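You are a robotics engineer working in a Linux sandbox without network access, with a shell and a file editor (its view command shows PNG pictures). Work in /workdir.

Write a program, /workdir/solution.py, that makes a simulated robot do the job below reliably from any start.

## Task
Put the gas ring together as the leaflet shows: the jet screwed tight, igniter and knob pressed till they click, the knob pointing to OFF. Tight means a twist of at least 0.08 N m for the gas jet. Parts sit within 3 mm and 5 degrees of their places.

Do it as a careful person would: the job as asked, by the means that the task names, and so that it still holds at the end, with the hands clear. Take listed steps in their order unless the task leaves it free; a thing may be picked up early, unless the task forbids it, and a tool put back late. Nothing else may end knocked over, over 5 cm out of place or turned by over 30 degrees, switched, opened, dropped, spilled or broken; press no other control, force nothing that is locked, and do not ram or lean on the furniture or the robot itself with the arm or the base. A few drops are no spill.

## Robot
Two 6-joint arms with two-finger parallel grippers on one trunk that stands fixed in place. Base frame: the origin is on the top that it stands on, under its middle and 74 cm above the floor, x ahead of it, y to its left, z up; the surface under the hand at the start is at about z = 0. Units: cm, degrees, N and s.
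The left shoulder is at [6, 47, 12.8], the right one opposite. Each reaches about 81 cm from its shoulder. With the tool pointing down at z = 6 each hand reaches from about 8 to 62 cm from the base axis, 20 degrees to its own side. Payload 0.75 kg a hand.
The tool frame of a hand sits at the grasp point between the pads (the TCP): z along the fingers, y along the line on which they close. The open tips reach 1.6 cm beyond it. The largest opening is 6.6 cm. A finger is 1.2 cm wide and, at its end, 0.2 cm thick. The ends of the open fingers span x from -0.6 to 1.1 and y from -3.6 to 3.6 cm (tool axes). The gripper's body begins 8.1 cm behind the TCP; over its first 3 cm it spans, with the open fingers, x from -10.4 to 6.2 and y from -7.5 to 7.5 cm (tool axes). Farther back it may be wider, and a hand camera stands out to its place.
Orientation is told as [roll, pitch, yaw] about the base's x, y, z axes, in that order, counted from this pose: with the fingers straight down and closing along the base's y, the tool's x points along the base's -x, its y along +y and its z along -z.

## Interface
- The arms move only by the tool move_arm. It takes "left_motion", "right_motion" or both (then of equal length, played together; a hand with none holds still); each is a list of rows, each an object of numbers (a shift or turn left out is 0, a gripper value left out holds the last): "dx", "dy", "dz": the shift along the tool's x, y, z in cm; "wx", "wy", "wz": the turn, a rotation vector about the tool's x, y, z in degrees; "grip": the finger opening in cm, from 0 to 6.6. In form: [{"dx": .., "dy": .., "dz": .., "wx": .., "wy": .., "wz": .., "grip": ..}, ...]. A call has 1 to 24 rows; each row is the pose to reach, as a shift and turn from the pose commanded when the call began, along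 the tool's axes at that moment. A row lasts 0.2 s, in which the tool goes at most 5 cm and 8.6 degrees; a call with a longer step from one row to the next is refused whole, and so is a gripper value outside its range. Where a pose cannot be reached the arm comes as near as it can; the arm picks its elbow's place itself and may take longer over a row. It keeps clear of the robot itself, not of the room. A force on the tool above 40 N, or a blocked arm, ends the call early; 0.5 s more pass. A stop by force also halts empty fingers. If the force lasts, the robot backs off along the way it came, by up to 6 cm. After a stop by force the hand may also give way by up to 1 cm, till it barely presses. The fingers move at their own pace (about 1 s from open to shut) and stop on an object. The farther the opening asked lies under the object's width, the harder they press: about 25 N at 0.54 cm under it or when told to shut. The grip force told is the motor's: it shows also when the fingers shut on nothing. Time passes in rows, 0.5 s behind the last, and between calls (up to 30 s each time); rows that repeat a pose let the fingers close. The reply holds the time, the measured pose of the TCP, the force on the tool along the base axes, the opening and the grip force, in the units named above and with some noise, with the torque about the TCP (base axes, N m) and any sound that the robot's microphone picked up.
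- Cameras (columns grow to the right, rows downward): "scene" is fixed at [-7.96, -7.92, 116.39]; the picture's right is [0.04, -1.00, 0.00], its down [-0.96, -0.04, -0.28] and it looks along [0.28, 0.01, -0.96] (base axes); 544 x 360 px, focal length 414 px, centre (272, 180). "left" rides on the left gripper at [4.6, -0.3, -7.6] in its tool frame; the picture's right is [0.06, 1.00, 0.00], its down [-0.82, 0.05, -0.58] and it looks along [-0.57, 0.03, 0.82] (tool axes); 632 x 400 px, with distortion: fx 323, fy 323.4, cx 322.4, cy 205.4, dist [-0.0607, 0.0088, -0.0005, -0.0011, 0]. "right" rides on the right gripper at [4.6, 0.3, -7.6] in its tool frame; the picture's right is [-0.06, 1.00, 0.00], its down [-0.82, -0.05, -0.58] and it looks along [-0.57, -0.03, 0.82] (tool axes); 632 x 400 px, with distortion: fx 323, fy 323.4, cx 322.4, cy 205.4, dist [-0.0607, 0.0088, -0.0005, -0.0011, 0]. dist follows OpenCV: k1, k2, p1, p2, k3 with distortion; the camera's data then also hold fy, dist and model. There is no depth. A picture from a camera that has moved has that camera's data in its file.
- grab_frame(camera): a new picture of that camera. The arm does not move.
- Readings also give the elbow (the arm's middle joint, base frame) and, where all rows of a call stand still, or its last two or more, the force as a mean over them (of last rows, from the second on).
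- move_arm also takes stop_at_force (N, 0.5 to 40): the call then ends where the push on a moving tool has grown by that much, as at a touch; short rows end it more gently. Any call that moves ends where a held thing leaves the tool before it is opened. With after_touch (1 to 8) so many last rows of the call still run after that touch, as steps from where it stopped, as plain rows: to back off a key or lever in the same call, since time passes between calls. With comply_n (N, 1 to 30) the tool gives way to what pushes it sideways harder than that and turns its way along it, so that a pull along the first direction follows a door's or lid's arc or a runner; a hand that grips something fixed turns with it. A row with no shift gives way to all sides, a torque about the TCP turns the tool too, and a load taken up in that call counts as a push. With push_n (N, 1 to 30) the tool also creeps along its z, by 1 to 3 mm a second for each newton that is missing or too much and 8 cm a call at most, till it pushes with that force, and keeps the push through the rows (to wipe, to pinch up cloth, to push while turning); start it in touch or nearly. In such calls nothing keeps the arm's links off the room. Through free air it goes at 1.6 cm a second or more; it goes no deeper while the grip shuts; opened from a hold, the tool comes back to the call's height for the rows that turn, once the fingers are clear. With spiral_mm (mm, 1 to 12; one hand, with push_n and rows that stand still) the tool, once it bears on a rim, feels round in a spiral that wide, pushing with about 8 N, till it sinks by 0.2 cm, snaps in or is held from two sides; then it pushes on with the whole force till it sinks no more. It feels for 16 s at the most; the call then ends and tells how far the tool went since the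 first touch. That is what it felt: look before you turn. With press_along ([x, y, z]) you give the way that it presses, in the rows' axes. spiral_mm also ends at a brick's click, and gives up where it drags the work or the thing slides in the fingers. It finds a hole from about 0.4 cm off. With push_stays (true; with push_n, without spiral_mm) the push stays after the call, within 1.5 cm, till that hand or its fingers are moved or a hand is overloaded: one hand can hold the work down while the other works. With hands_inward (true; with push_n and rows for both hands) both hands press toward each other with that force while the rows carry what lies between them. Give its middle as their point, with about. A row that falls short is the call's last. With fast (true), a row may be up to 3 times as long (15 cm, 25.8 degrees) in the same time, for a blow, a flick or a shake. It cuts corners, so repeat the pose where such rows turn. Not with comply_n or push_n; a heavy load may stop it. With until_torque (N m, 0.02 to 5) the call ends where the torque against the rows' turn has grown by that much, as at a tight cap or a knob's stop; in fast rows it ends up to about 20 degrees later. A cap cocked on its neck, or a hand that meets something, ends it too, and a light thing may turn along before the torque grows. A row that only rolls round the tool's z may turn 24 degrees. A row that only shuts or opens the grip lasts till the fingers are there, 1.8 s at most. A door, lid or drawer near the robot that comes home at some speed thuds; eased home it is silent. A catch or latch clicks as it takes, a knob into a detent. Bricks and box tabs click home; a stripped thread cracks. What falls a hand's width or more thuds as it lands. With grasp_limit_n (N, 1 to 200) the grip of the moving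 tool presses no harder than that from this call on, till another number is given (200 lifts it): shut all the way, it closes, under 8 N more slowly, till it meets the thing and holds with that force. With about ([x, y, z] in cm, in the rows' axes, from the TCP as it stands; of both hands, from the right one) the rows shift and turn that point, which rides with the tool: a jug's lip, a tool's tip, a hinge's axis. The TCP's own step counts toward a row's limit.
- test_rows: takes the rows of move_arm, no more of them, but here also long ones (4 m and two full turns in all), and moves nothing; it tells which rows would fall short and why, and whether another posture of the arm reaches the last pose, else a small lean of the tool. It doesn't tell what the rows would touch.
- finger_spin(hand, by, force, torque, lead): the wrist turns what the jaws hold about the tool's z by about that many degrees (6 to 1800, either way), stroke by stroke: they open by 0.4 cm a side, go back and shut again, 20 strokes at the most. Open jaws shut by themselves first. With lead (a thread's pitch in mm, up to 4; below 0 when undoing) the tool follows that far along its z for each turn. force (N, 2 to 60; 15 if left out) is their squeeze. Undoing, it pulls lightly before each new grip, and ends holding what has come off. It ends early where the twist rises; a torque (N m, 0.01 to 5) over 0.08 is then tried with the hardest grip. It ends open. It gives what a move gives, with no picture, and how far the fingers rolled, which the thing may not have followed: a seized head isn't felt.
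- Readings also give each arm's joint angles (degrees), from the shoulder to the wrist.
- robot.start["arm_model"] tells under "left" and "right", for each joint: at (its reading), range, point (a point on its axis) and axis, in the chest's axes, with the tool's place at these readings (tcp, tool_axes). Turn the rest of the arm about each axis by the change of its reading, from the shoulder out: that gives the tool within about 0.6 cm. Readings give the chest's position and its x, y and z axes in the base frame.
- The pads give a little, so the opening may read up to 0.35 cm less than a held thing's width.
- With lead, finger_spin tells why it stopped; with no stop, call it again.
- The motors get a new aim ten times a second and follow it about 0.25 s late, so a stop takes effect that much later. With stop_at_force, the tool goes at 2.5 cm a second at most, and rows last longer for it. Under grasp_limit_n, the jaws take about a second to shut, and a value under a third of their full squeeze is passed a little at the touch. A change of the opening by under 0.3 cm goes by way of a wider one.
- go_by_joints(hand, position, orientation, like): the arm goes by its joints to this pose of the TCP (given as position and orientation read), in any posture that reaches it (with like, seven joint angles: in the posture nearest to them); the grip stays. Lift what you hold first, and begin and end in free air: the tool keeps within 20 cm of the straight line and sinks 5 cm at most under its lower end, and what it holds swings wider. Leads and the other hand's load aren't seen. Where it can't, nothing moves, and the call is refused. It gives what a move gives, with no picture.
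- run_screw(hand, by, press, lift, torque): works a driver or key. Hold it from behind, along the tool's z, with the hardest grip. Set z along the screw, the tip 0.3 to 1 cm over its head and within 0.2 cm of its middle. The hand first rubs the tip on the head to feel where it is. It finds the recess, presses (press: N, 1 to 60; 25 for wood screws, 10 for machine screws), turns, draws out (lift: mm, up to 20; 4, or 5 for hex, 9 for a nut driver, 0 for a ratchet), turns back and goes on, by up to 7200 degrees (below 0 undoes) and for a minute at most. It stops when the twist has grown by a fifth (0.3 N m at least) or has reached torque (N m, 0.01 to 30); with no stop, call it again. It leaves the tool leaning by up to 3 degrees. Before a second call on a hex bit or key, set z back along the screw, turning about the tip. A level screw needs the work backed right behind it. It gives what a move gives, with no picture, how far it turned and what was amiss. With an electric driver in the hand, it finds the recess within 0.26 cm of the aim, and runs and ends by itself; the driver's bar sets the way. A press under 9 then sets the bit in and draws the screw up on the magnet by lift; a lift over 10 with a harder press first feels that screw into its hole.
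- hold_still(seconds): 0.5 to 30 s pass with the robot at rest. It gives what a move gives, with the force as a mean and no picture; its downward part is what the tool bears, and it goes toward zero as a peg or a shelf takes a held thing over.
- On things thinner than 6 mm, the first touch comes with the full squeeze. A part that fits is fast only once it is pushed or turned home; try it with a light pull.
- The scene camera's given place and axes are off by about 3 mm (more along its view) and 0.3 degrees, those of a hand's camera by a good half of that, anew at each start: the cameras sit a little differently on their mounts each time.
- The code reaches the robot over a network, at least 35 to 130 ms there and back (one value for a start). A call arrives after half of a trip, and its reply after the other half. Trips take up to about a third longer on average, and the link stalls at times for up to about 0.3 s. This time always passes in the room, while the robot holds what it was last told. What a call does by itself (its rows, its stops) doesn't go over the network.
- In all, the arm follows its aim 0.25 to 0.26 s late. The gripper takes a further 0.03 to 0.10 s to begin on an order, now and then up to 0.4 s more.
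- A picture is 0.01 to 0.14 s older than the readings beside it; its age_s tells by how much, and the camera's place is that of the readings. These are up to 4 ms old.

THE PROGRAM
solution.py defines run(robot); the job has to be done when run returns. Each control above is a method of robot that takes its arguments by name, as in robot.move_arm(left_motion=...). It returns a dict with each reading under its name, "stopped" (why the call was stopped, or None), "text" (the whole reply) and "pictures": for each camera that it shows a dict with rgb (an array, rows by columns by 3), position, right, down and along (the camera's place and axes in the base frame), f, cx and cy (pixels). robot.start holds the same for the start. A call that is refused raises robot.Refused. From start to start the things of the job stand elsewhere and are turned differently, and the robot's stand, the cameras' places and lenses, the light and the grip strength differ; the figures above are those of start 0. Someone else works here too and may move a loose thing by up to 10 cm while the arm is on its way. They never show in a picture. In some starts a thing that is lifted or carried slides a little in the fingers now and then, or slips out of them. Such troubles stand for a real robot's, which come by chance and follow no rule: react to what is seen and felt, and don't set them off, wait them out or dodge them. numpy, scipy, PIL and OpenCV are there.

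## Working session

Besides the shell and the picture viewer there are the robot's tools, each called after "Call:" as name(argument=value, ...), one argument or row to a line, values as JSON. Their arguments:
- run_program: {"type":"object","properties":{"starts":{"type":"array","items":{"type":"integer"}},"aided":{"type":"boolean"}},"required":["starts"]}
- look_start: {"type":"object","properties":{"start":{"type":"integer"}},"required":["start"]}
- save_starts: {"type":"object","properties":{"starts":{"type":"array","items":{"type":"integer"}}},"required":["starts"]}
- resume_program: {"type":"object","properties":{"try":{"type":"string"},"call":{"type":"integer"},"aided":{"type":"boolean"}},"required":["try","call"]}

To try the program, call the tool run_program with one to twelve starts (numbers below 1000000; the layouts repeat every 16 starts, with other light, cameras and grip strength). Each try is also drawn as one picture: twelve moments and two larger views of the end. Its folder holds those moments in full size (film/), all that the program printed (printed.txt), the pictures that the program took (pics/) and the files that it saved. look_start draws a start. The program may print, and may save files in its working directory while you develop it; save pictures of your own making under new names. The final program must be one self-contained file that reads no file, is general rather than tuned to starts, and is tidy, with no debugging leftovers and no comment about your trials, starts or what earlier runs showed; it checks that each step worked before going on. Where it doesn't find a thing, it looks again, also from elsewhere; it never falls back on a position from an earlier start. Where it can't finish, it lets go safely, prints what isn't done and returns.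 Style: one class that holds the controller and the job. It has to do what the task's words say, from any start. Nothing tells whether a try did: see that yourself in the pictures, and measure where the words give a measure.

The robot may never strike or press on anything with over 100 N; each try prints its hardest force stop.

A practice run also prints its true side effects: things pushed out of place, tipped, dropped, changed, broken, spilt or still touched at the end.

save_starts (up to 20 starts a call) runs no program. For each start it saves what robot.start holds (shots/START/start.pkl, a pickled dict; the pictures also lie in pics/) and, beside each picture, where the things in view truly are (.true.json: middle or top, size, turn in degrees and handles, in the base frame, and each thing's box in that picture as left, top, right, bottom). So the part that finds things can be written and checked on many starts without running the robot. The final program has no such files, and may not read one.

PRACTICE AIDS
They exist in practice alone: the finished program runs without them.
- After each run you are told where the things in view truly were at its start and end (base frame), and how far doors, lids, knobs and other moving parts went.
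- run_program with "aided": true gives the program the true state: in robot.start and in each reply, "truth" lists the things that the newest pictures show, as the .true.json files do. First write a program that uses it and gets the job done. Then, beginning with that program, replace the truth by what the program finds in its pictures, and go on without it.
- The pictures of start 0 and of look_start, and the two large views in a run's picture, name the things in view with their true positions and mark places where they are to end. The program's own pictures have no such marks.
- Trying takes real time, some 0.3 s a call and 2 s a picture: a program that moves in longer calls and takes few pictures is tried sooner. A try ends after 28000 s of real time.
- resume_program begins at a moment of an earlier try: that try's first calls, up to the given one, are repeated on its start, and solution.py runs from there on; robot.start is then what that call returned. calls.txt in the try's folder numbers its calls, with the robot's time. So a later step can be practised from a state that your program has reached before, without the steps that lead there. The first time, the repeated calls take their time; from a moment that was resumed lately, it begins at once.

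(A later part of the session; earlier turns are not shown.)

```bash
cd /workdir; cat src/a_geom.py src/b_kin.py src/c_models.py
```

```text
import itertools
import re
from types import SimpleNamespace as Record

import cv2
import numpy as np
from scipy.optimize import least_squares
from scipy.spatial import ConvexHull
from scipy.spatial.distance import cdist
from scipy.spatial.transform import Rotation

# ---------------------------------------------------------------- poses (4 x 4, cm)

EX, EY, EZ = np.eye(3)
TOOL_DOWN = np.diag([-1.0, 1.0, -1.0])


def unit(v):
    v = np.asarray(v, float)
    return v / np.maximum(np.linalg.norm(v, axis=-1, keepdims=True), 1e-12)


def pose(position=(0, 0, 0), axes=None):
    T = np.eye(4)
    T[:3, 3] = position
    if axes is not None:
        T[:3, :3] = axes
    return T


def rotation(vector):
    """Matrix of a rotation vector given in degrees."""
    return cv2.Rodrigues(np.radians(np.asarray(vector, float)))[0]


def rotation_vector(R):
    return Rotation.from_matrix(R[:3, :3]).as_rotvec(degrees=True)


def turned(axis, degrees):
    return pose(axes=rotation(np.asarray(axis) * degrees))


def on_table(place):
    """The pose of something that stands on the table at (x, y, turn)."""
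    return pose((place[0], place[1], 0), rotation(place[2] * EZ))


def inverse(T):
    return pose(-T[:3, :3].T @ T[:3, 3], T[:3, :3].T)


def apply(T, points):
    return np.asarray(points, float) @ T[:3, :3].T + T[:3, 3]


def shifted(T, shift):
    return pose(T[:3, 3] + shift, T[:3, :3])


def nudged(T, step):
    """T shifted by step[:3] and turned about its own origin by step[3:], both along the outer axes."""
    return pose(T[:3, 3] + step[:3], rotation(step[3:]) @ T[:3, :3])


def difference(A, B):
    """The step that nudges B onto A."""
    return np.r_[A[:3, 3] - B[:3, 3], rotation_vector(A[:3, :3] @ B[:3, :3].T)]


def swing(a, b):
    """Smallest rotation that takes the direction a to b."""
    cross = np.cross(unit(a), unit(b))
    if np.linalg.norm(cross) < 1e-9:
        return np.eye(3) if np.dot(a, b) > 0 else rotation(180 * EX)
    return rotation(unit(cross) * angle_between(a, b))


def angle_between(a, b):
    return float(np.degrees(np.arccos(np.clip(unit(a) @ unit(b), -1, 1))))


def wrap(degrees, period=360):
    return (degrees + period / 2) % period - period / 2


def heading(v):
    return float(np.degrees(np.arctan2(v[1], v[0])))


def tool_axes(roll_pitch_yaw):
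    return Rotation.from_euler("xyz", roll_pitch_yaw, degrees=True).as_matrix() @ TOOL_DOWN


# ---------------------------------------------------------------- cameras


def make_view(picture):
    """A picture with its lens and its pose T (x right, y down, z along the view)."""
    axes = np.array([picture["right"], picture["down"], picture["along"]], float).T
    u, _, vt = np.linalg.svd(axes)
    lens = np.array([[picture["f"], 0, picture["cx"]], [0, picture.get("fy", picture["f"]), picture["cy"]], [0, 0, 1.0]])
    rgb = np.asarray(picture["rgb"])[..., :3].astype(np.float32)
    return Record(T=pose(picture["position"], u @ vt), lens=lens, rgb=rgb, free=np.ones(rgb.shape[:2], np.float32),
                  dist=np.array(picture.get("dist", np.zeros(5)), float), slopes={})


def to_pixels(view, points):
    """Pixels of points given in the camera's frame; points far outside the view are sent off the picture."""
    z = np.maximum(points[..., 2], 1e-3)
    x, y = points[..., 0] / z, points[..., 1] / z
    k1, k2, p1, p2, k3 = view.dist
    r2 = np.minimum(x * x + y * y, 3.0)
    radial = 1 + r2 * (k1 + r2 * (k2 + r2 * k3))
    x, y = x * radial + 2 * p1 * x * y + p2 * (r2 + 2 * x * x), y * radial + p1 * (r2 + 2 * y * y) + 2 * p2 * x * y
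    uv = np.stack([view.lens[0, 0] * x + view.lens[0, 2], view.lens[1, 1] * y + view.lens[1, 2]], -1)
    return np.where(((points[..., 2] > 0.5) & (r2 < 3.0))[..., None], uv, -1e4)


def project(view, points):
    return to_pixels(view, apply(inverse(view.T), points))


def camera_rays(view, pixels):
    flat = cv2.undistortPoints(np.asarray(pixels, float).reshape(-1, 1, 2), view.lens, view.dist)[:, 0]
    return unit(np.c_[flat, np.ones(len(flat))])


def on_level(view, pixels, z):
    """Where the rays through these pixels meet the level z."""
    rays = camera_rays(view, pixels) @ view.T[:3, :3].T
    return view.T[:3, 3] + rays * ((z - view.T[2, 3]) / np.minimum(rays[:, 2], -1e-3))[:, None]


def sample(image, pixels):
    """Bilinear values at pixels (any shape, last axis u, v); zero off the picture."""
    pixels = np.asarray(pixels, np.float32)
    flat = pixels.reshape(-1, 2)
    count = len(flat)
    width = min(max(count, 1), 4096)
    padded = np.zeros((max(-(-count // width), 1) * width, 2), np.float32)
    padded[:count] = flat
    values = cv2.remap(image, padded.reshape(-1, width, 2), None, cv2.INTER_LINEAR)
    return values.reshape(len(padded), -1)[:count].reshape(pixels.shape[:-1] + image.shape[2:])


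# ---------------------------------------------------------------- solids


def lathe(colour, profile, at=(0, 0), rims=None, outlined=True):
    """Solid of revolution about a vertical axis; profile runs from the bottom round the outside to the top.
    rims lists the profile's corners that make edges worth matching (all, if left out)."""
    profile = np.array(profile, float)
    rims = [i for i in (range(len(profile)) if rims is None else rims) if profile[i, 0] > 0]
    at, (radius, top), bottom = np.array([at[0], at[1], 0.0]), profile.max(0), profile[:, 1].min()
    return Record(colour=colour, profile=profile, at=at, rims=rims, outlined=outlined, faces=None,
                  low=at + (-radius, -radius, bottom), high=at + (radius, radius, top))


def block(colour, corners, lines=()):
    """Convex solid round these corners; lines are its edges worth matching."""
    corners = np.array(corners, float)
    planes = np.unique(ConvexHull(corners).equations.round(7), axis=0)
    return Record(colour=colour, profile=None, corners=corners, faces=(planes[:, :3], -planes[:, 3]),
                  lines=np.array(lines, float).reshape(-1, 2, 3), low=corners.min(0), high=corners.max(0))


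def prism(colour, outline, low, high, T=np.eye(4)):
    """Block over a convex outline, with all its edges, at the pose T."""
    lines = loop(outline, low) + loop(outline, high) + [((*p, low), (*p, high)) for p in outline]
    return block(colour, apply(T, upright(outline, low, high)), apply(T, lines))


def upright(outline, low, high):
    return [(x, y, z) for z in (low, high) for x, y in outline]


def loop(outline, z):
    return [((*a, z), (*b, z)) for a, b in zip(outline, outline[1:] + outline[:1])]


def rectangle(x0, x1, y0, y1):
    return [(x0, y0), (x1, y0), (x1, y1), (x0, y1)]


def cast(solids, origin, rays):
    """Distance to the first surface along each ray, and the number of the solid met (-1 for none)."""
    nearest, which = np.full(len(rays), np.inf), np.full(len(rays), -1)
    with np.errstate(all="ignore"):
        for number, solid in enumerate(solids):
            if solid.faces is not None:
                normals, offsets = solid.faces
                speed = rays @ normals.T
                t = (offsets - normals @ origin) / speed
                enter, leave = np.where(speed < 0, t, -np.inf).max(1), np.where(speed > 0, t, np.inf).min(1)
                t = np.where((enter < leave) & (enter > 0), enter, np.inf)
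            else:
                (r0, z0), (r1, z1) = solid.profile.T, np.roll(solid.profile, -1, 0).T
                z1 = np.where(np.abs(z1 - z0) < 1e-3, z0 + 1e-3, z1)
                slope, o = (r1 - r0) / (z1 - z0), origin - solid.at
                start, growth = r0 + slope * (o[2] - z0), rays[:, 2:] * slope
                a = np.sum(rays[:, :2] ** 2, 1)[:, None] - growth ** 2
                b = (rays[:, :2] @ o[:2])[:, None] - start * growth
                root = np.sqrt(b * b - a * (o[:2] @ o[:2] - start ** 2))
                t = np.stack([(-b - root) / a, (-b + root) / a])
                share = (o[2] + t * rays[:, 2:] - z0) / (z1 - z0)
                t = np.where((share >= 0) & (share <= 1) & (t > 0) & (r0 + r1 > 0), t, np.inf).min((0, 2))
            which = np.where(t < nearest, number, which)
            nearest = np.minimum(t, nearest)
    return nearest, which


def first_hit(things, eye, rays):
    """Distance along each ray to the first of these things (solids, pose)."""
    return np.min([cast(solids, apply(inverse(T), eye), rays @ T[:3, :3])[0] for solids, T in things], 0)


def edge_candidates(solids, eye, spacing):
    """Points and directions along all creases and outlines of the solids, as seen from eye."""
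    points, tangents, lines = [], [], []
    for solid in solids:
        if solid.faces is not None:
            lines += list(solid.lines)
            continue
        for r, z in solid.profile[solid.rims]:
            a = np.linspace(0, 2 * np.pi, int(np.clip(2 * np.pi * r / spacing, 12, 90)), endpoint=False)
            points.append(solid.at + np.c_[r * np.cos(a), r * np.sin(a), np.full(len(a), z)])
            tangents.append(np.c_[-np.sin(a), np.cos(a), np.zeros(len(a))])
        o = eye - solid.at
        for (r0, z0), (r1, z1) in zip(solid.profile, np.roll(solid.profile, -1, 0)):
            if solid.outlined and z1 - z0 > 0.25 and r0 + r1 > 0:
                cosine = (r0 + (r1 - r0) / (z1 - z0) * (o[2] - z0)) / max(np.hypot(o[0], o[1]), 1e-6)
                if abs(cosine) < 1:
                    for a in np.arctan2(o[1], o[0]) + np.array([1, -1]) * np.arccos(cosine):
                        way = np.array([np.cos(a), np.sin(a), 0])
                        lines.append((solid.at + r0 * way + z0 * EZ, solid.at + r1 * way + z1 * EZ))
    for a, b in lines:
        count = int(np.clip(np.linalg.norm(b - a) / spacing, 1, 30))
        points.append(a + np.outer((np.arange(count) + 0.5) / count, b - a))
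        tangents.append(np.tile(unit(b - a), (count, 1)))
    return np.vstack(points), np.vstack(tangents)


def visible_edges(solids, view, in_camera, spacing=4.0, hiders=()):
    """Edge points of a thing (pose in_camera) that the view shows, with the picture's normal at each and the
    colours on its two sides ("" for a background that is not black). hiders are (solids, pose in the camera) of other things."""
    back = inverse(in_camera)
    eye = back[:3, 3]
    pixel = max(np.linalg.norm(eye), 6.0) / view.lens[0, 0]
    points, tangents = edge_candidates(solids, eye, spacing * pixel)
    uv = to_pixels(view, apply(in_camera, points))
    along = to_pixels(view, apply(in_camera, points + 0.01 * tangents)) - uv
    keep = (sample(view.free, uv) > 0.99) & (np.linalg.norm(along, axis=1) > 0.002 / pixel)
    points, uv, along = points[keep], uv[keep], unit(along[keep])
    normals = np.c_[along[:, 1], -along[:, 0]]
    if not len(points):
        return Record(points=points, normals=normals, behind=np.array([], str), ahead=np.array([], str), open=np.zeros(0, bool))
    rays = camera_rays(view, np.vstack([uv + step * normals for step in (-0.15, 0.15, -1.2, 1.2)]))
    depth, which = (v.reshape(4, -1) for v in cast(solids, eye, rays @ back[:3, :3].T))
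    distance = np.linalg.norm(points - eye, axis=1)
    keep = depth[:2].min(0) > distance - 0.25 - 4 * pixel
    keep &= np.abs(depth[:2] - distance).min(0) < 0.35 + 4 * pixel
    colours, backdrop = np.array([solid.colour for solid in solids] + [""], object)[which[2:]], np.full((2, len(points)), np.inf)
    for other, where in hiders:
        frame = inverse(where)
        far, met = (v.reshape(2, -1) for v in cast(other, frame[:3, 3], rays[2 * len(points):] @ frame[:3, :3].T))
        keep &= far.min(0) > distance
        shows = (which[2:] < 0) & (far < backdrop)
        colours[shows] = np.array(["black" if solid.colour == "black" else "" for solid in other], object)[met[shows]]
        backdrop = np.minimum(far, backdrop)
    with np.errstate(invalid="ignore"):
        step = ~(np.abs(depth[0] - depth[1]) < 0.3)
    return Record(points=points[keep], normals=normals[keep], behind=colours[0, keep], ahead=colours[1, keep],
                  open=step[keep])


# ---------------------------------------------------------------- the arms

HANDS = ("left", "right")
SIDE = {"left": 1.0, "right": -1.0}
OTHER = {"left": "right", "right": "left"}
HOVER, CRUISE = 4.0, 7.5
WIDE = 6.6
PARKED = (35, 41, 22)
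UPPER_ARM, FOREARM, HAND_LENGTH = np.array([6.0, 0.0, 30.0]), 30.0, 19.97
JOINT_LOW = np.array([-175.0, -104, 2, -175, -105, -175])
JOINT_HIGH = np.array([175.0, 70, 178, 175, 126, 175])


def shoulder(hand):
    return np.array([6.0, 47.0 * SIDE[hand], 12.8])


def arm_frames(hand, q):
    """Frames of the upper arm, the forearm, the rolled forearm, the wrist and the tool at the six joint angles q."""
    s = -SIDE[hand]
    upper = pose(shoulder(hand)) @ turned(EZ, s * q[0]) @ turned(EY, q[1])
    fore = upper @ pose(UPPER_ARM) @ turned(EY, q[2])
    rolled = fore @ pose(FOREARM * EZ) @ turned(EZ, s * q[3])
    wrist = rolled @ turned(EY, q[4])
    return upper, fore, rolled, wrist, wrist @ turned(EZ, s * q[5]) @ pose(HAND_LENGTH * EZ)


def forward(hand, q):
    return arm_frames(hand, q)[-1]


def joints_for(hand, T):
    """Joint angles (elbow up, wrist not flipped) for a tool pose, or None beyond the arm's length."""
    s = -SIDE[hand]
    w = T[:3, 3] - HAND_LENGTH * T[:3, 2] - shoulder(hand)
    upper, span = np.linalg.norm(UPPER_ARM), np.linalg.norm(w)
    if not 2 < span < upper + FOREARM - 0.05:
        return None
    crank = np.degrees(np.arctan2(UPPER_ARM[0], UPPER_ARM[2]))
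    at_shoulder = np.degrees(np.arccos((span ** 2 + upper ** 2 - FOREARM ** 2) / (2 * span * upper)))
    bend = np.degrees(np.arccos((span ** 2 - upper ** 2 - FOREARM ** 2) / (2 * upper * FOREARM)))
    q1, q2, q3 = heading(w), heading([w[2], np.hypot(w[0], w[1])]) - at_shoulder - crank, bend + crank
    M = (rotation(q1 * EZ) @ rotation((q2 + q3) * EY)).T @ T[:3, :3]
    q5 = np.degrees(np.arccos(np.clip(M[2, 2], -1, 1)))
    return np.array([s * q1, q2, q3, s * heading(M[:2, 2]), q5, s * heading([-M[2, 0], M[2, 1]])])


def friction_band(hand, q):
    """Middle and half width of the band in which each joint rests beside its command (degrees):
    gravity pulls it off, and friction grows with that load."""
    upper, fore, rolled, wrist, tool = arm_frames(hand, q)
    outward, hang = np.cross(upper[:3, 1], EZ), np.cross(EZ, tool[:3, 2] - 0.25 * tool[:3, 0])
    elbow = 0.55 * fore[:3, 2] @ outward + 0.25 * tool[:3, 2] @ outward
    sag = np.array([0, 0.9 * np.sin(np.radians(q[1] + 11.3)) + 0.8 * elbow, elbow,
                    -0.55 * SIDE[hand] * hang @ rolled[:3, 2], 0.55 * hang @ wrist[:3, 1], 0])
    return sag, np.array([0.18, 0.25, 0.2, 0.18, 0.17, 0.2]) + 0.5 * np.abs(sag)


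def jacobian(hand, q, point=(0, 0, 0)):
    """The step (cm, degrees) of a point of the tool for one degree of each joint."""
    T = forward(hand, q) @ pose(point)
    return np.array([difference(forward(hand, q + d) @ pose(point), T) for d in 0.01 * np.eye(6)]).T / 0.01


# ---------------------------------------------------------------- shapes of the hand and of the parts (cm)

CAMERA_MOUNT = {"left": pose((4.67, -0.27, -7.62), rotation((-28.12, -26.45, 83.61))),
                "right": pose((4.65, 0.27, -7.60), rotation((-26.90, -28.55, 90.18)))}


def finger_solids(width, knuckles=False):
    solids = []
    for side in (1, -1):
        c = np.array([(0.85, -0.01, 1.6), (-0.146, -0.01, 1.6), (0.85, 0.15, 1.6), (-0.146, 0.15, 1.6),
                      (-3.106, 0.82, -6.5), (1.946, 2.684, -4.0), (-3.1, 2.7, -6.5), (1.9, 0.6, -4.0)])
        c = (c + (0, width / 2, 0)) * (1, side, 1)
        solids.append(block("black", c, [c[[0, 1]], c[[0, 2]], (c[1], (c[1] + 3 * c[4]) / 4), (c[2], (2 * c[2] + 3 * c[5]) / 5)]))
        if knuckles:
            corners = [(x, side * (width / 2 + y), z) for x, z, inner in ((2.5, -4.3, 0.4), (3.3, -5.4, 0.4), (3.3, -7.5, 0.6),
                                                                           (-3.1, -6.4, 0.81), (-3.1, -7.5, 0.9), (1.5, -3.6, 0.55))
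                       for y in (inner, 4.2)]
            solids.append(block("black", corners, []))
    return solids


# The base's frame: on the table under the middle of the well, x away from the knob.
DECK, WELL_FLOOR, STUB_TOP, SOCKET_TOP, SPINDLE_TOP = 6.0, 4.57, 6.28, 5.36, 7.5
SOCKET_X, SPINDLE_X, FOOT = -3.69, -12.5, 8.2
BASE_OUTLINE = rectangle(-15.5, 10.5, -11.5, 11.5)


def base_solids():
    def arc(x, y, start):
        return [(x + 1.12 * np.cos(a), y + 1.12 * np.sin(a)) for a in np.radians(start + np.arange(0, 91, 30))]

    back, front = arc(9.29, -10.33, 270) + arc(9.29, 10.33, 0), arc(-14.36, 10.33, 90) + arc(-14.36, -10.33, 180)
    mark = rectangle(-10.41, -9.86, -0.12, 0.12)
    decks = (back + [(7.2, 11.45), (7.2, -11.45)], front + [(-7.2, 11.45), (-7.2, -11.45)],
             rectangle(-7.2, 7.2, 7.2, 11.45), rectangle(-7.2, 7.2, -11.45, -7.2))
    return [
        block("white", upright(back + front, 0, WELL_FLOOR), loop(back + front, DECK)),
        lathe("white", [(7.09, WELL_FLOOR), (10.2, WELL_FLOOR), (10.2, DECK), (7.08, DECK)], rims=[0, 3], outlined=False),
        *(block("white", upright(deck, WELL_FLOOR, DECK), []) for deck in decks),
        lathe("steel", [(0, WELL_FLOOR), (1.09, WELL_FLOOR), (1.09, 5.47), (0, 5.47)]),
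        lathe("brass", [(0, 5.47), (0.37, 5.47), (0.37, 6.2), (0.29, STUB_TOP), (0, STUB_TOP)]),
        lathe("brass", [(0.38, WELL_FLOOR), (0.585, WELL_FLOOR), (0.585, SOCKET_TOP), (0.38, SOCKET_TOP)], (SOCKET_X, 0), [0, 1, 2]),
        lathe("brass", [(0, DECK), (0.81, DECK), (0.81, 6.06), (0.295, 6.06), (0.295, 7.44), (0.175, 7.56), (0, 7.56)],
              (SPINDLE_X, 0), [1, 2, 4, 5]),
        block("red", upright(mark, DECK, DECK + 0.002), loop(mark, DECK + 0.002)),
        *(lathe("black", [(0.626, DECK), (0.993, DECK), (0.993, 6.5), (0.626, 6.5)], (x, y))
          for x in (FOOT, -FOOT) for y in (FOOT, -FOOT))]


BASE = base_solids()


def support_solids():
    fin = [(8.57, 1.92), (8.57, 3.8), (8.0, 4.48), (3.8, 4.48), (3.8, 4.0), (6.2, 1.92)]
    solids = []
    for T in (turned(EZ, quarter) for quarter in (0, 90, 180, 270)):
        solids += [prism("black", rectangle(7.8, 8.58, -8.58, 8.58), 1.76, 2.53, T),
                   prism("black", fin, -0.28, 0.28, T @ turned(EX, 90)),
                   lathe("black", [(0, 0), (0.52, 0), (0.52, 1.76), (0, 1.76)], apply(T, (FOOT, FOOT, 0))[:2], [1])]
    return solids


def spot(colour, radius, z, at=(0, 0)):
    return lathe(colour, [(0, z), (radius, z), (radius, z + 0.002), (0, z + 0.002)], at, [2])


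POINTER = rectangle(0.3, 1.66, -0.137, 0.137)
SHAPES = {
    "gas jet": [lathe("brass", [(0, 0), (0.83, 0), (0.83, 1.22), (0.62, 1.22), (0.3, 1.66), (0, 1.66)], rims=[1, 2, 4]),
                lathe("black", [(0, -0.002), (0.38, -0.002), (0.38, 0), (0, 0)], rims=[1])],
    "drip bowl": [lathe("black", [(1.7, 0), (5.85, 0), (6.9, 1.5), (7.59, 1.5), (7.59, 1.63), (6.74, 1.63), (5.71, 0.13),
                                  (1.9, 0.13), (1.9, 1.6), (1.7, 1.6)], rims=[3, 4, 5, 6, 8]),
                  spot("hole", 0.8, 0.13, (SOCKET_X, 0))],
    "igniter": [lathe("white", [(0, 0.7), (0.5, 0.7), (0.5, 2.75), (0.4, 2.85), (0, 2.85)], rims=[1, 2]),
                lathe("steel", [(0, 0), (0.31, 0), (0.31, 0.7), (0, 0.7)], rims=[1]),
                lathe("steel", [(0, 2.85), (0.105, 2.85), (0.105, 3.36), (0, 3.36)], rims=[2])],
    "burner body": [lathe("steel", [(1.16, 0), (1.6, 0), (1.6, 2.21), (3.0, 2.21), (3.0, 2.79), (2.3, 2.79), (2.3, 3.2),
                                    (2.02, 3.38), (2.02, 2.79), (1.16, 2.79)])],
    "flame crown": [lathe("brass", [(2.425, 0), (3.0, 0), (3.0, 1.22), (2.425, 1.22)])],
    "burner cover": [lathe("black", [(0, 0), (2.3, 0), (2.3, 0.65), (2.985, 0.65), (2.985, 1.17), (2.7, 1.4), (0, 1.4)], rims=[1, 3, 4])],
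    "pan support": support_solids(),
    "control knob": [lathe("black", [(0, 0), (1.885, 0), (1.885, 0.46), (1.76, 0.66), (0, 0.66)], rims=[1, 2]),
                     lathe("black", [(0, 0.66), (0.7, 0.66), (0.7, 1.55), (0, 1.55)], rims=[], outlined=False),
                     prism("black", rectangle(-1.73, 1.73, -0.445, 0.445), 0.66, 2.3),
                     block("white", upright(POINTER, 2.3, 2.302), loop(POINTER, 2.302))]}


def hold(point, width, opening, yaws=range(0, 360, 15), tilts=range(-70, 71, 5), pad=(0.35, 1.05), cost=0.0):
    """A way to grip a part: the point of it between the pads, its width there, how far the fingers open, the tool's turns
    and tilts on the part, and the tool's x and z at that point. tools are the tool's poses in the part's frame."""
    angles, pad = list(itertools.product(yaws, tilts)), np.array([pad[0], 0, pad[1]])
    tools = np.array([pose(point, rotation(yaw * EZ) @ rotation(tilt * EY) @ TOOL_DOWN) @ pose(-pad) for yaw, tilt in angles])
    return Record(width=width, opening=opening, angles=angles, tools=tools, pad=pad, cost=cost)


ANY_TURN, ANY_TILT = range(0, 360, 15), range(-175, 181, 5)
SPINNING = hold((0, 0, 0.8), 1.66, 3.4, tilts=(0,), pad=(0, 1.05))
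# In the leaflet's order. seat: the part's place in the base's frame; turns: the turns about its axis that it may have there;
# entry: how far above its seat the part first meets something.
PARTS = {
    "gas jet": Record(seat=(0, 0, 5.62), turns=ANY_TURN, entry=0.7,
                      holds=[SPINNING, hold((0, 0, 0.8), 1.66, 3.4, tilts=ANY_TILT, cost=0.7),
                             hold((0, 0, 0.7), 1.66, 3.4, tilts=ANY_TILT, pad=(0.35, 1.25), cost=1.2)]),
    "drip bowl": Record(seat=(0, 0, WELL_FLOOR), turns=(0,), entry=1.45, holds=[hold((0, 0, 1.15), 4.0, 5.6)]),
    "igniter": Record(seat=(SOCKET_X, 0, SOCKET_TOP - 0.7), turns=ANY_TURN, entry=0.7,
                      holds=[hold((0, 0, 2.2), 1.0, 2.8), hold((0, 0, 2.1), 1.0, 2.8, pad=(0.35, 1.42), cost=0.5)]),
    "burner body": Record(seat=(0, 0, WELL_FLOOR), turns=ANY_TURN, entry=1.6, holds=[hold((0, 0, 2.7), 6.0, 6.6)]),
    "flame crown": Record(seat=(0, 0, 7.43), turns=ANY_TURN, entry=0.6, holds=[hold((0, 0, 0.9), 6.0, 6.6)]),
    "burner cover": Record(seat=(0, 0, 8.05), turns=ANY_TURN, entry=0.65, holds=[hold((0, 0, 1.1), 5.97, 6.6)]),
    "pan support": Record(seat=(0, 0, DECK), turns=(0, 90, 180, 270), entry=0.5,
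                          holds=[hold(apply(turned(EZ, a), (6.2, 0, 3.55)), 4.77, 6.2, (a + 90, a + 270), range(-15, 16, 5))
                                 for a in (0, 90, 180, 270)]),
    "control knob": Record(seat=(SPINDLE_X, 0, 6.2), turns=(0,), entry=1.35,
                           holds=[hold((0, 0, 1.4), 1.4, 3.2, (0, 180), range(-30, 31, 5)),
                                  hold((0, 0, 1.55), 1.4, 3.2, (0, 180), (-50, -45, -40, -35, 35, 40, 45, 50), cost=1.0)])}


def skin(solids, spacing):
    """Points all over the solids of revolution, and along the edges of the blocks."""
    def along(a, b):
        return np.linspace(a, b, int(np.linalg.norm(b - a) / spacing) + 2)

    points = []
    for solid in solids:
        if solid.faces is not None:
            points += [along(a, b) for a, b in solid.lines]
            continue
        for r, z in np.vstack([along(a, b)[1:] for a, b in zip(solid.profile, np.roll(solid.profile, -1, 0))]):
            a = np.linspace(0, 2 * np.pi, int(2 * np.pi * r / spacing) + 1, endpoint=False)
            points.append(solid.at + np.c_[r * np.cos(a), r * np.sin(a), np.full(len(a), z)])
    return np.vstack(points)


JET, BOWL, IGNITER, BODY, CROWN, COVER, SUPPORT, KNOB = PARTS
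for _name, _part in PARTS.items():
    _part.solids = SHAPES[_name]
    _part.height = max(solid.high[2] for solid in _part.solids)
    _part.radius = max(solid.high[0] for solid in _part.solids)
    _part.middle = _part.height / 2 * EZ
    _part.round = len(_part.turns) > 4
    _part.skin = skin(_part.solids, 0.08 + 0.04 * _part.radius)
    _part.spheres = np.insert(skin(_part.solids, 0.5 + 0.2 * _part.radius), 3, 0.1, axis=1)

# The tilts at which each part can rest.
RESTS = {"gas jet": (0, 90, 143, 180), "drip bowl": (0,), "igniter": (0, 90), "burner body": (0, 57, 180), "flame crown": (0,),
         "burner cover": (0,), "pan support": (0,), "control knob": (0,)}
# The tilts at which a fallen part may be set down on its way back to upright, the best first.
DETOURS = {JET: (0, 20, 90), IGNITER: (0, 90), BODY: (0, 57)}
# Further grips that serve only to take a part to a better place.
DETOUR_HOLDS = {IGNITER: [hold((0, 0, 1.8), 1.0, 2.8, tilts=range(-125, 126, 5), pad=(0.35, 1.25))],
                KNOB: [hold((0, 0, 1.6), 3.46, 5.2, (90, 270), range(-30, 31, 5), cost=2.0)]}
# How far above its seat a part rests before it is screwed or pressed home.
LOOSE = {JET: 0.38, IGNITER: 0.1, KNOB: 0.1}
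CLICKING = (IGNITER, KNOB)
# The part that guides another into its seat.
GUIDES = {BODY: BOWL, CROWN: BODY, COVER: CROWN}
# What tells how a part is turned: bright points on it, and dark ones beside them.
MARKS = {"drip bowl": ([(SOCKET_X + x, y, 0.13) for x, y in rectangle(-0.35, 0.35, -0.35, 0.35)],
                       [(SOCKET_X + x, y, 0.13) for x, y in rectangle(-0.5, 0.5, -1.2, 1.2)]),
         "control knob": ([(x, 0, 2.3) for x in (0.6, 0.9, 1.2, 1.5)], [(-x, 0, 2.3) for x in (0.6, 0.9, 1.2, 1.5)])}
```

```bash
cd /workdir; cat src/e_ctrl.py src/h_job.py src/z_run.py
```

```text
class Trouble(Exception):
    """A step did not work out."""


class GasRingFitter:
    """Drives both arms and puts the gas ring together."""

    def __init__(self, robot):
        self.robot = robot
        self.reply = robot.start
        self.offsets = {hand: np.zeros(6) for hand in HANDS}
        self.mount = dict(CAMERA_MOUNT)
        self.command = {hand: self.read_pose(hand) for hand in HANDS}
        self.command_known = dict.fromkeys(HANDS, False)
        self.pushed = {hand: np.zeros(6) for hand in HANDS}
        self.masks = {}
        self.lenses = {}
        self.heard = ""
        self.busy = None
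        self.chance = np.random.default_rng(0)
        self.base = None
        self.wall = shoulder("left")[1] + 11
        self.boards = []
        self.places = {}
        self.load = dict.fromkeys(HANDS)
        self.fitted = []
        self.clicked = set()
        self.missed = []
        self.trouble = ""

    # ------------------------------------------------------------ readings

    def read_pose(self, hand):
        return pose(self.reply[hand + "_position"], tool_axes(self.reply[hand + "_orientation"]))

    def motor_angles(self, hand, read=None):
        q = joints_for(hand, self.read_pose(hand) if read is None else read)
        return np.delete(self.reply[hand + "_joint angles"], 2) if q is None else q

    def joints(self, hand):
        """The true joint angles: the motors' readings and their calibrated offsets."""
        return self.motor_angles(hand) + self.offsets[hand]

    def tool(self, hand):
        return forward(hand, self.joints(hand))

    def width(self, hand):
        return float(self.reply[hand + "_width"])

    def force(self, hand):
        return np.array(self.reply[hand + "_contact_force"], float)

    def note(self, reply):
        self.reply = reply
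        self.heard += " ".join(line for line in reply["text"].lower().splitlines() if "heard" in line)
        for hand, load in self.load.items():
            if load and ("left the tool" in reply["text"] or self.width(hand) < 0.45 * load.hold.width):
                point = apply(self.tool(hand) @ load.in_tool, PARTS[load.name].middle)
                self.load[hand], self.places[load.name] = None, self.rested(load.name, point)
                self.lose_command(hand)
                raise Trouble("the %s slipped out of the fingers" % load.name)
        return reply

    # ------------------------------------------------------------ moving

    def play(self, hand, commands, grip=None, **options):
        """Sends commanded poses as rows. True if the arm went through all of them."""
        start, rows = self.command[hand], []
        for T in commands:
            local = inverse(start) @ T
            rows.append(dict(zip(("dx", "dy", "dz", "wx", "wy", "wz"), map(float, np.r_[local[:3, 3], rotation_vector(local)]))))
            if grip is not None:
                rows[-1]["grip"] = float(grip)
        reply = self.note(self.robot.move_arm(**{hand + "_motion": rows}, **options))
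        through = not reply["stopped"] and "out of reach" not in reply["text"]
        if through and not {"push_n", "comply_n"} & set(options):
            self.command[hand] = commands[-1]
        else:
            self.lose_command(hand)
        return through

    def lose_command(self, hand):
        self.command[hand] = self.read_pose(hand)
        self.command_known[hand] = False
        self.pushed[hand] = np.zeros(6)

    def relax(self, hand):
        """Sets the command to where it just bears the arm, so that the hand stays where it is and presses on nothing."""
        q = self.motor_angles(hand)
        T = forward(hand, q - friction_band(hand, q)[0])
        self.pushed[hand] = np.zeros(6)
        if self.command_known[hand] and np.linalg.norm(difference(T, self.command[hand]) / (4, 4, 4, 7, 7, 7)) < 1 and self.play(hand, [T]):
            return
        angles = Rotation.from_matrix(T[:3, :3] @ TOOL_DOWN).as_euler("xyz", degrees=True)
        self.note(self.robot.go_by_joints(hand=hand, position=T[:3, 3].tolist(), orientation=angles.tolist(),
                                          like=list(self.reply[hand + "_joint angles"])))
        self.command[hand], self.command_known[hand] = T, True

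    def lead_for(self, hand, q, way):
        """How far each joint trails its command while it moves that way."""
        sag, half = friction_band(hand, q)
        return sag - 0.85 * way * half

    def follow(self, hand, path, grip=None, step=3.5, **options):
        """Runs through true joint angles, with the commands led so that sag and friction cancel."""
        here = self.motor_angles(hand)
        commanded = joints_for(hand, self.command[hand])
        trail = np.zeros(6) if commanded is None else here - commanded
        aims, previous, way = [], here, self.pushed[hand].copy()
        sag = friction_band(hand, here)[0]
        for q in path:
            q = q - self.offsets[hand]
            reach = difference(forward(hand, q), forward(hand, previous))
            count = int(np.ceil(max(np.linalg.norm(reach[:3]) / step, np.abs(q - previous).max() / 7.5,
                                    np.linalg.norm(reach[3:]) / 7.5, 1e-6)))
            moves = np.abs(q - previous) > 0.03
            again = moves & (np.sign(q - previous) == way)
            way = np.where(moves, np.sign(q - previous), way)
            for between in np.linspace(previous, q, count + 1)[1:]:
                now = friction_band(hand, between)[0]
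                trail, sag = trail + now - sag, now
                lead = self.lead_for(hand, between, way)
                loaded = again & (way * (trail - lead) < 0) & (np.abs(q - here).max() < 2)
                trail = np.where(moves & ~loaded, lead, trail)
                aims.append(forward(hand, between - trail))
            previous = q
        commands = [self.command[hand]]
        for aim in aims:
            gap = difference(aim, commands[-1])
            count = int(np.ceil(max(np.linalg.norm(gap[:3]) / 4.8, np.linalg.norm(gap[3:]) / 8.3, 1e-6)))
            commands += [nudged(commands[-1], gap * (i + 1) / count) for i in range(count)]
        for first in range(1, len(commands), 24):
            if not self.play(hand, commands[first:first + 24], grip, **options):
                return False
        self.pushed[hand] = way
        return True

    def line(self, hand, goal, start=None, spacing=1.0):
        """Joint angles along the straight line to a tool pose, or None where the arm cannot follow it."""
        start = self.tool(hand) if start is None else start
        gap = difference(goal, start)
        count = int(np.ceil(max(np.linalg.norm(gap[:3]) / spacing, np.linalg.norm(gap[3:]) / 5, 1e-6)))
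        path = [joints_for(hand, nudged(start, gap * (i + 1) / count)) for i in range(count)]
        return None if any(q is None for q in path) else path

    def glide(self, hand, goal, spacing=1.0, **options):
        path = self.line(hand, goal, spacing=spacing)
        if path is None:
            raise Trouble("the %s arm does not reach" % hand)
        return self.follow(hand, path, **options)

    def creep(self, hand, step):
        """A small step of some joints. A joint that turns back may fall short, but does not overshoot."""
        q, commanded = self.motor_angles(hand), joints_for(hand, self.command[hand])
        if commanded is None:
            raise Trouble("the %s arm is at the end of its reach" % hand)
        way = np.sign(step) * (np.abs(step) > 0.02)
        sag, half = friction_band(hand, q)
        onward, afresh = commanded + step * np.abs(way), q + step - sag + 0.65 * way * half
        self.pushed[hand] = np.where(way == 0, self.pushed[hand], way)
        aim = np.where(way * (afresh - onward) > 0, afresh, onward)
        count = int(np.ceil(max(np.abs(aim - commanded).max() / 1.5, 1)))
        return self.play(hand, [forward(hand, between) for between in np.linspace(commanded, aim, count + 1)[1:]])

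    def steer(self, hand, goal, point, within=0.03, slack=0.15, tries=8):
        """Brings a point of the tool to where it lies with the tool at goal, within slack in height.
        The wrist has least friction, so it makes the sideways corrections; the shoulder alone sets the height."""
        for _ in range(tries):
            q = self.joints(hand)
            miss = difference(goal @ pose(point), forward(hand, q) @ pose(point))
            if np.linalg.norm(miss[:2]) < within and abs(miss[2]) < slack and abs(miss[5]) < 0.4:
                return True
            joints, axes = ([1, 3, 4, 5], [0, 1, 2, 5]) if abs(miss[2]) > 0.7 * slack else ([3, 4, 5], [0, 1, 5])
            step = np.zeros(6)
            step[joints] = np.linalg.lstsq(jacobian(hand, q, point)[np.ix_(axes, joints)], miss[axes], rcond=1e-2)[0]
            if not self.creep(hand, step):
                raise Trouble("the %s hand met something" % hand)
        return np.linalg.norm(apply(goal, point)[:2] - apply(self.tool(hand), point)[:2]) < 3 * within

    def sink(self, hand, depth):
        """Lowers the hand a little by the shoulder alone, so that it cannot stray sideways."""
        step = np.zeros(6)
        step[1] = -depth / jacobian(hand, self.joints(hand))[2, 1]
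        return self.creep(hand, step)

    def push(self, hand, depth, step=0.3, **options):
        """Moves the command straight down (up, if depth is below zero)."""
        count = int(np.ceil(abs(depth) / step))
        return self.play(hand, [shifted(self.command[hand], -depth * (i + 1) / count * EZ) for i in range(count)], **options)

    def set_grip(self, hand, opening, **options):
        self.play(hand, [self.command[hand]], opening, **options)
        return self.width(hand)

    # ------------------------------------------------------------ looking

    def grab(self, camera):
        return make_view(self.robot.grab_frame(camera=camera)["pictures"][camera])

    def look(self, hand):
        """A picture of that hand's camera, at its calibrated place, with the fingers masked."""
        view = self.grab(hand)
        view.hand, view.width, view.postures = hand, self.width(hand), {each: self.joints(each) for each in HANDS}
        view.angles = self.motor_angles(hand, view.T @ inverse(CAMERA_MOUNT[hand]))
        return self.place_view(view)

    def place_view(self, view):
        view.tool = forward(view.hand, view.angles + self.offsets[view.hand])
        view.T = view.tool @ self.mount[view.hand]
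        key = (view.hand, round(view.width, 1))
        if key not in self.masks:
            height, width = view.free.shape
            rays = camera_rays(view, np.mgrid[0:height:2, 0:width:2][::-1].reshape(2, -1).T + 0.5)
            mount = self.mount[view.hand]
            clear = cast(finger_solids(key[1], True), mount[:3, 3], rays @ mount[:3, :3].T)[1] < 0
            clear = cv2.resize(clear.reshape((height + 1) // 2, -1).astype(np.float32), (width, height), interpolation=cv2.INTER_NEAREST)
            self.masks[key] = cv2.erode(clear, np.ones((3, 3), np.uint8))
        view.free, view.slopes = self.masks[key], {}
        view.grey = np.array(tones(4 * view.rgb[view.free < 0.5].mean(0)))
        if view.width > WIDE - 0.2:
            inner = cv2.erode(view.free, np.ones((31, 31), np.uint8), borderValue=0)
            self.lenses[view.hand] = Record(lens=view.lens, dist=view.dist, free=inner)
        return view

    # ------------------------------------------------------------ calibration

    def calibrate_mount(self, hand, views):
        """Where the camera sits on the hand, from the edges of the fingers."""
        sights = [(Record(**{**vars(view), "free": np.ones_like(view.free)}), finger_solids(view.width),
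                   lambda x: inverse(nudged(CAMERA_MOUNT[hand], x)), ()) for view in views]
        step, _, _ = fit_edges(sights, np.zeros(6), lambda x: x / [0.12, 0.12, 0.12, 0.17, 0.17, 0.17], (20, 12, 6, 3, 2), 5)
        self.mount[hand] = nudged(CAMERA_MOUNT[hand], step)
        self.masks = {}

    def see_base(self, view):
        """The base's pose in the camera, with its covariance, or None."""
        seen = max((search_shift(view, BASE, turned(EZ, roll) @ inverse(view.T) @ self.base, 60, 4, (), 10) for roll in (-6, -3, 0, 3, 6)),
                   key=lambda found: found[0])[1]
        step, covariance, (match,) = fit_edges([(view, BASE, lambda x: pose(x[:3], rotation(x[3:])) @ seen, ())],
                                               np.zeros(6), lambda x: x / (1, 1, 1, 3, 3, 3), (12, 8, 5, 3, 2, 2))
        if match.share < 0.6 or match.count < 60:
            return None
        return Record(hand=view.hand, angles=view.angles, seen=pose(step[:3], rotation(step[3:])) @ seen, covariance=covariance)

    def solve_offsets(self, sightings):
        """The joint offsets of both arms and the base's place that explain all sightings of the base best."""
        slack = np.diag(np.square([0.04, 0.04, 0.04, 0.12, 0.12, 0.12]))
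        scales = [np.linalg.inv(np.linalg.cholesky(s.covariance + slack)) for s in sightings]
        start = np.r_[np.zeros(12), self.base[:2, 3], heading(self.base[:2, 0])]
        spread = np.r_[np.tile([1.0, 0.5, 1.0, 2.5, 2.0, 3.5], 2), 1.0, 1.0, 1.0]

        def misses(x):
            out = [(x - start) / spread]
            for s, scale in zip(sightings, scales):
                camera = forward(s.hand, s.angles + (x[:6] if s.hand == "left" else x[6:12])) @ self.mount[s.hand]
                off = inverse(camera) @ on_table(x[12:]) @ inverse(s.seen)
                out.append(scale @ np.r_[off[:3, 3], rotation_vector(off)])
            return np.concatenate(out)

        x = least_squares(misses, start, loss="soft_l1", f_scale=2.0).x
        self.offsets, self.base = {"left": x[:6], "right": x[6:12]}, on_table(x[12:])

    # ------------------------------------------------------------ taking and leaving parts

    def approach(self, name, plan, level=None):
        """Brings the open fingers round the part, and looks at it twice on the way.
        With level, the part is known to stand with these axes."""
        hand, T = plan.hand, self.places[name] @ plan.tool
        up = self.way_up(T)
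        self.travel(hand, shifted(T, HOVER * up), plan.hold.opening)
        for height, distance, tries in ((1.9, 1.3, 3), (0, 0.4, 3)):
            view = self.look(hand)
            start = self.slid_to_fit(name, self.places[name], view, distance)[1]
            fit = self.refine(name, start, [view], (0.3, 0.3, 0.12, *[0.1 if level else 2] * 2, 3))
            if fit.quality < 0.4:
                raise Trouble("the %s is not where it was" % name)
            self.places[name] = fit.T
            T = fit.T @ plan.tool
            if not self.glide(hand, shifted(T, height * up), 0.5 if height == 0 else 1.0) or self.tool(hand)[2, 3] > T[2, 3] + height + 0.45:
                raise Trouble("the %s hand met something on its way down" % hand)
            self.steer(hand, shifted(T, height * up), plan.hold.pad, 0.08, 0.12 if height == 0 else 0.4, tries)

    def pick(self, name, plan):
        """Grips the part, lifts it and sees how it sits in the fingers."""
        hand, grip = plan.hand, plan.hold
        self.approach(name, plan)
        self.missed.append((hand, self.tool(hand)[:3, 1]))
        if abs(self.set_grip(hand, 0) + 0.13 - grip.width) > 0.3 + 0.02 * grip.width:
            self.set_grip(hand, grip.opening)
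            raise Trouble("the fingers did not close on the %s" % name)
        origin = self.places.pop(name)
        in_tool = inverse(self.tool(hand)) @ origin
        in_tool[1, 3] -= apply(in_tool @ plan.tool, grip.pad)[1]
        self.load[hand] = Record(name=name, hold=grip, in_tool=in_tool, origin=origin)
        self.clicked.discard(name)
        if not self.glide(hand, shifted(self.tool(hand), 3 * EZ)):
            raise Trouble("the %s did not come up" % name)
        self.measure_load(hand, self.look(hand))

    def lower(self, hand, goal):
        """Goes down to the tool pose goal in short steps. Returns how far above it the hand has come to rest."""
        def above():
            return self.tool(hand)[2, 3] - goal[2, 3]

        aim = max(above() - 0.65, -0.15)
        going = self.glide(hand, shifted(goal, aim * EZ), 0.3)
        while going and above() - aim < 0.33 and aim > -0.1:
            step = min(0.35, aim + 0.15)
            going, aim = self.push(hand, step), aim - step
        return above()

    def withdraw(self, hand, height=3.5):
        """Takes the hand up and off what lies between its fingers."""
        if self.command_known[hand]:
            self.glide(hand, shifted(self.tool(hand), height * self.way_up(self.tool(hand))))
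        else:
            self.push(hand, -height - 0.5, 1.0)
            self.relax(hand)

    def release(self, hand):
        if self.command_known[hand]:
            self.relax(hand)
        load, self.load[hand] = self.load[hand], None
        self.places[load.name] = self.tool(hand) @ load.in_tool
        self.set_grip(hand, min(load.hold.width + 0.8, WIDE))
        self.withdraw(hand)

    def bring(self, hand, goals, height):
        """Carries the held part to that height over the best of the goals. Returns the pose that it is to have there."""
        load = self.load[hand]
        ending = self.plan_ending(hand, load.name, inverse(load.in_tool), load.hold, goals)
        if ending is None:
            raise Trouble("the %s cannot be set down as it is held" % load.name)
        self.travel(hand, shifted(ending.pose @ inverse(load.in_tool), height * EZ))
        return ending.pose

    def set_down(self, hand, goals):
        """Sets the held part down in a free place."""
        load, place = self.load[hand], self.bring(hand, goals, 2.8)
        self.measure_load(hand, self.look(hand))
        goal = place @ inverse(load.in_tool)
        self.glide(hand, shifted(goal, 0.7 * EZ))
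        self.lower(hand, shifted(goal, -0.6 * EZ))
        self.release(hand)

    # ------------------------------------------------------------ fitting parts

    def seat(self, name):
        return self.base @ pose(PARTS[name].seat)

    def offset(self, name, T=None):
        """How far the part is from its seat: sideways, in height, in tilt and in turn."""
        off = inverse(self.seat(name)) @ (self.places[name] if T is None else T)
        turn = 0 if PARTS[name].round else min(abs(wrap(heading(off[:2, 0]) - turn)) for turn in PARTS[name].turns)
        return Record(aside=np.linalg.norm(apply(off, PARTS[name].middle)[:2]), above=off[2, 3], tilt=tilt_of(off), turn=turn)

    def in_place(self, name):
        off = self.offset(name)
        if name in CLICKING:
            return name in self.clicked and off.aside < 0.3 and off.above < 0.35 and off.turn < 3.5
        return off.aside < 0.22 and off.above < LOOSE.get(name, 0) + 0.22 and off.tilt < (6 if name == JET else 3.5) and off.turn < 3.2

    def see_both(self, hand):
        """Measures the held part and the base in one picture. Returns the base's pose as it shows there."""
        view = self.look(hand)
        self.measure_load(hand, view)
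        seen = self.measure_base(view)
        if seen is None:
            raise Trouble("the base does not show")
        return seen

    def line_up(self, hand, on_base):
        """Steers the held part to just above the mouth of its seat. Returns the tool's pose with the part at on_base."""
        load, entry = self.load[hand], PARTS[self.load[hand].name].entry
        for height, within in ((0.65, 0.08), (0.3, 0.05), (0.3, 0.05)):
            target = self.see_both(hand) @ on_base
            goal, miss = target @ inverse(load.in_tool), difference(self.tool(hand) @ load.in_tool, target)
            if miss[2] > entry + height + 0.6 or np.linalg.norm(miss[3:5]) > 1.5 or np.linalg.norm(miss[:2]) > 0.5:
                self.glide(hand, shifted(goal, (entry + height + 0.2) * EZ))
            self.steer(hand, shifted(goal, (entry + height) * EZ), load.in_tool[:3, 3], within, 0.2)
            if height < 0.5 and np.linalg.norm(miss[:2]) < 0.3:
                break
        return goal

    def feel_for_seat(self, hand, force):
        """Lets the part, which bears on a rim, feel round for its way down."""
        down = -self.command[hand][2, :3]
        self.play(hand, [self.command[hand]] * 2, push_n=force, spiral_mm=4, press_along=down.tolist())

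    def press_home(self, hand, on_base):
        """Lowers the held part into its seat. True if it has clicked there, or is seen to sit."""
        load = self.load[hand]
        name, goal = load.name, shifted(self.line_up(hand, on_base), LOOSE.get(load.name, 0) * EZ)
        self.heard = ""
        if self.lower(hand, goal) > (0.15 if name == JET else 0.25) and "snap" not in self.heard:
            self.feel_for_seat(hand, 5)
        if name in CLICKING:
            for _ in range(5):
                if "snap" in self.heard or self.tool(hand)[2, 3] > goal[2, 3] + 0.35 or not self.push(hand, 0.25):
                    break
            if "snap" in self.heard:
                self.clicked.add(name)
            return name in self.clicked
        seen = self.see_both(hand)
        off = self.offset(name, self.base @ inverse(seen) @ self.tool(hand) @ load.in_tool)
        return off.aside < 0.35 and off.above < LOOSE.get(name, 0) + (0.18 if name == JET else 0.3)

    def insert(self, hand):
        """Carries the held part to the base and puts it into its seat."""
        name, entry = self.load[hand].name, PARTS[self.load[hand].name].entry
        aim = self.seat(name)
        if name in GUIDES:
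            aim = shifted(aim, 0.5 * (self.places[GUIDES[name]] - aim)[:3, 3] * (1, 1, 0))
        on_base = inverse(self.base) @ self.bring(hand, [aim], entry + 2.3)
        for _ in range(3):
            if self.press_home(hand, on_base):
                self.release(hand)
                self.inspect(name, [self.look(hand)])
                return
            self.withdraw(hand, entry + 1.0)
        raise Trouble("the %s does not go into its seat" % name)

    def carry(self, name):
        """Takes the part to its seat or, where one grip cannot do that, to a better place."""
        start, seat = self.places[name], self.seat(name)
        plan = self.plan_move(name, start, [seat], limit=8.5)
        detour = None if plan else self.plan_detour(name, start, seat)
        plan = plan or detour or self.plan_move(name, start, [seat], limit=18)
        if plan is None:
            raise Trouble("the %s cannot be gripped where it lies" % name)
        self.pick(name, plan)
        if detour:
            self.set_down(plan.hand, [plan.goal])
        else:
            self.insert(plan.hand)

    def screw_jet(self):
        """Turns the jet, which rests on its stub, until it holds against the twist twice. True if it is then seen to be down."""
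        self.places[JET] = shifted(self.seat(JET), np.clip(self.offset(JET).above, 0, LOOSE[JET]) * EZ)
        plan = self.plan_move(JET, self.places[JET], [self.places[JET]], [SPINNING], 25)
        if plan is None:
            raise Trouble("no hand can stand over the jet")
        self.approach(JET, plan, True)
        held = 0
        for _ in range(7):
            self.lose_command(plan.hand)
            text = self.note(self.robot.finger_spin(hand=plan.hand, by=200 if held else 720, force=20, torque=0.12, lead=1.0))["text"]
            self.lose_command(plan.hand)
            held = held + 1 if "rose to the torque" in text else 0
            if held == 2 or "on nothing" in text:
                break
        self.withdraw(plan.hand)
        self.places[JET] = self.seat(JET)
        self.inspect(JET, [self.look(plan.hand)])
        return held == 2 and self.offset(JET).above < 0.2

    # ------------------------------------------------------------ the job

    def attempt(self, step, *arguments):
        """Runs a step. Returns its result, or None if it ran into trouble."""
        try:
            return step(*arguments)
        except (Trouble, self.robot.Refused) as trouble:
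            self.trouble = str(trouble)
            return None

    def put_aside(self, hand):
        """Frees the hand: it puts what it holds back where it was, or in a spare place."""
        load = self.load[hand]
        self.attempt(self.withdraw, hand, 2.0)
        if self.load[hand] and not self.over_base(load.origin):
            self.attempt(self.set_down, hand, [load.origin])
        if self.load[hand]:
            turns = [turned(EZ, turn) for turn in range(0, 360, 360 if PARTS[load.name].round else 30)]
            self.attempt(self.set_down, hand, [spot @ T for spot in itertools.islice(self.spare_places(load.name), 12) for T in turns])
        if self.load[hand]:
            self.attempt(self.relax, hand)
            self.attempt(self.lower, hand, shifted(self.tool(hand), -self.tool(hand)[2, 3] * EZ))
        if self.load[hand]:
            self.attempt(self.release, hand)

    def recover(self):
        for hand in HANDS:
            if self.load[hand]:
                self.put_aside(hand)
            elif self.gap(hand, [self.joints(hand)], self.carried(hand), self.obstacles()) < 1.2:
                self.attempt(self.withdraw, hand)

    def try_part(self, name):
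        """One go at a step of the leaflet. True if the step is then done."""
        self.locate(name)
        if not self.in_place(name):
            self.carry(name)
        return self.in_place(name) and (name != JET or self.screw_jet())

    def assemble(self, name):
        self.missed = []
        for _ in range(10):
            if self.attempt(self.try_part, name):
                self.fitted.append(name)
                return True
            self.recover()
        return False

    def get_ready(self):
        self.find_base()
        self.calibrate()
        self.survey()
        return True

    def run(self):
        if any(self.attempt(self.get_ready) for _ in range(3)):
            all(self.assemble(name) for name in PARTS)
        for hand in HANDS:
            self.attempt(self.park, hand)
        undone = [name for name in PARTS if name not in self.fitted]
        print("Not fitted: %s (%s)." % (", ".join(undone), self.trouble) if undone else "The gas ring is put together.")


def run(robot):
    GasRingFitter(robot).run()
```

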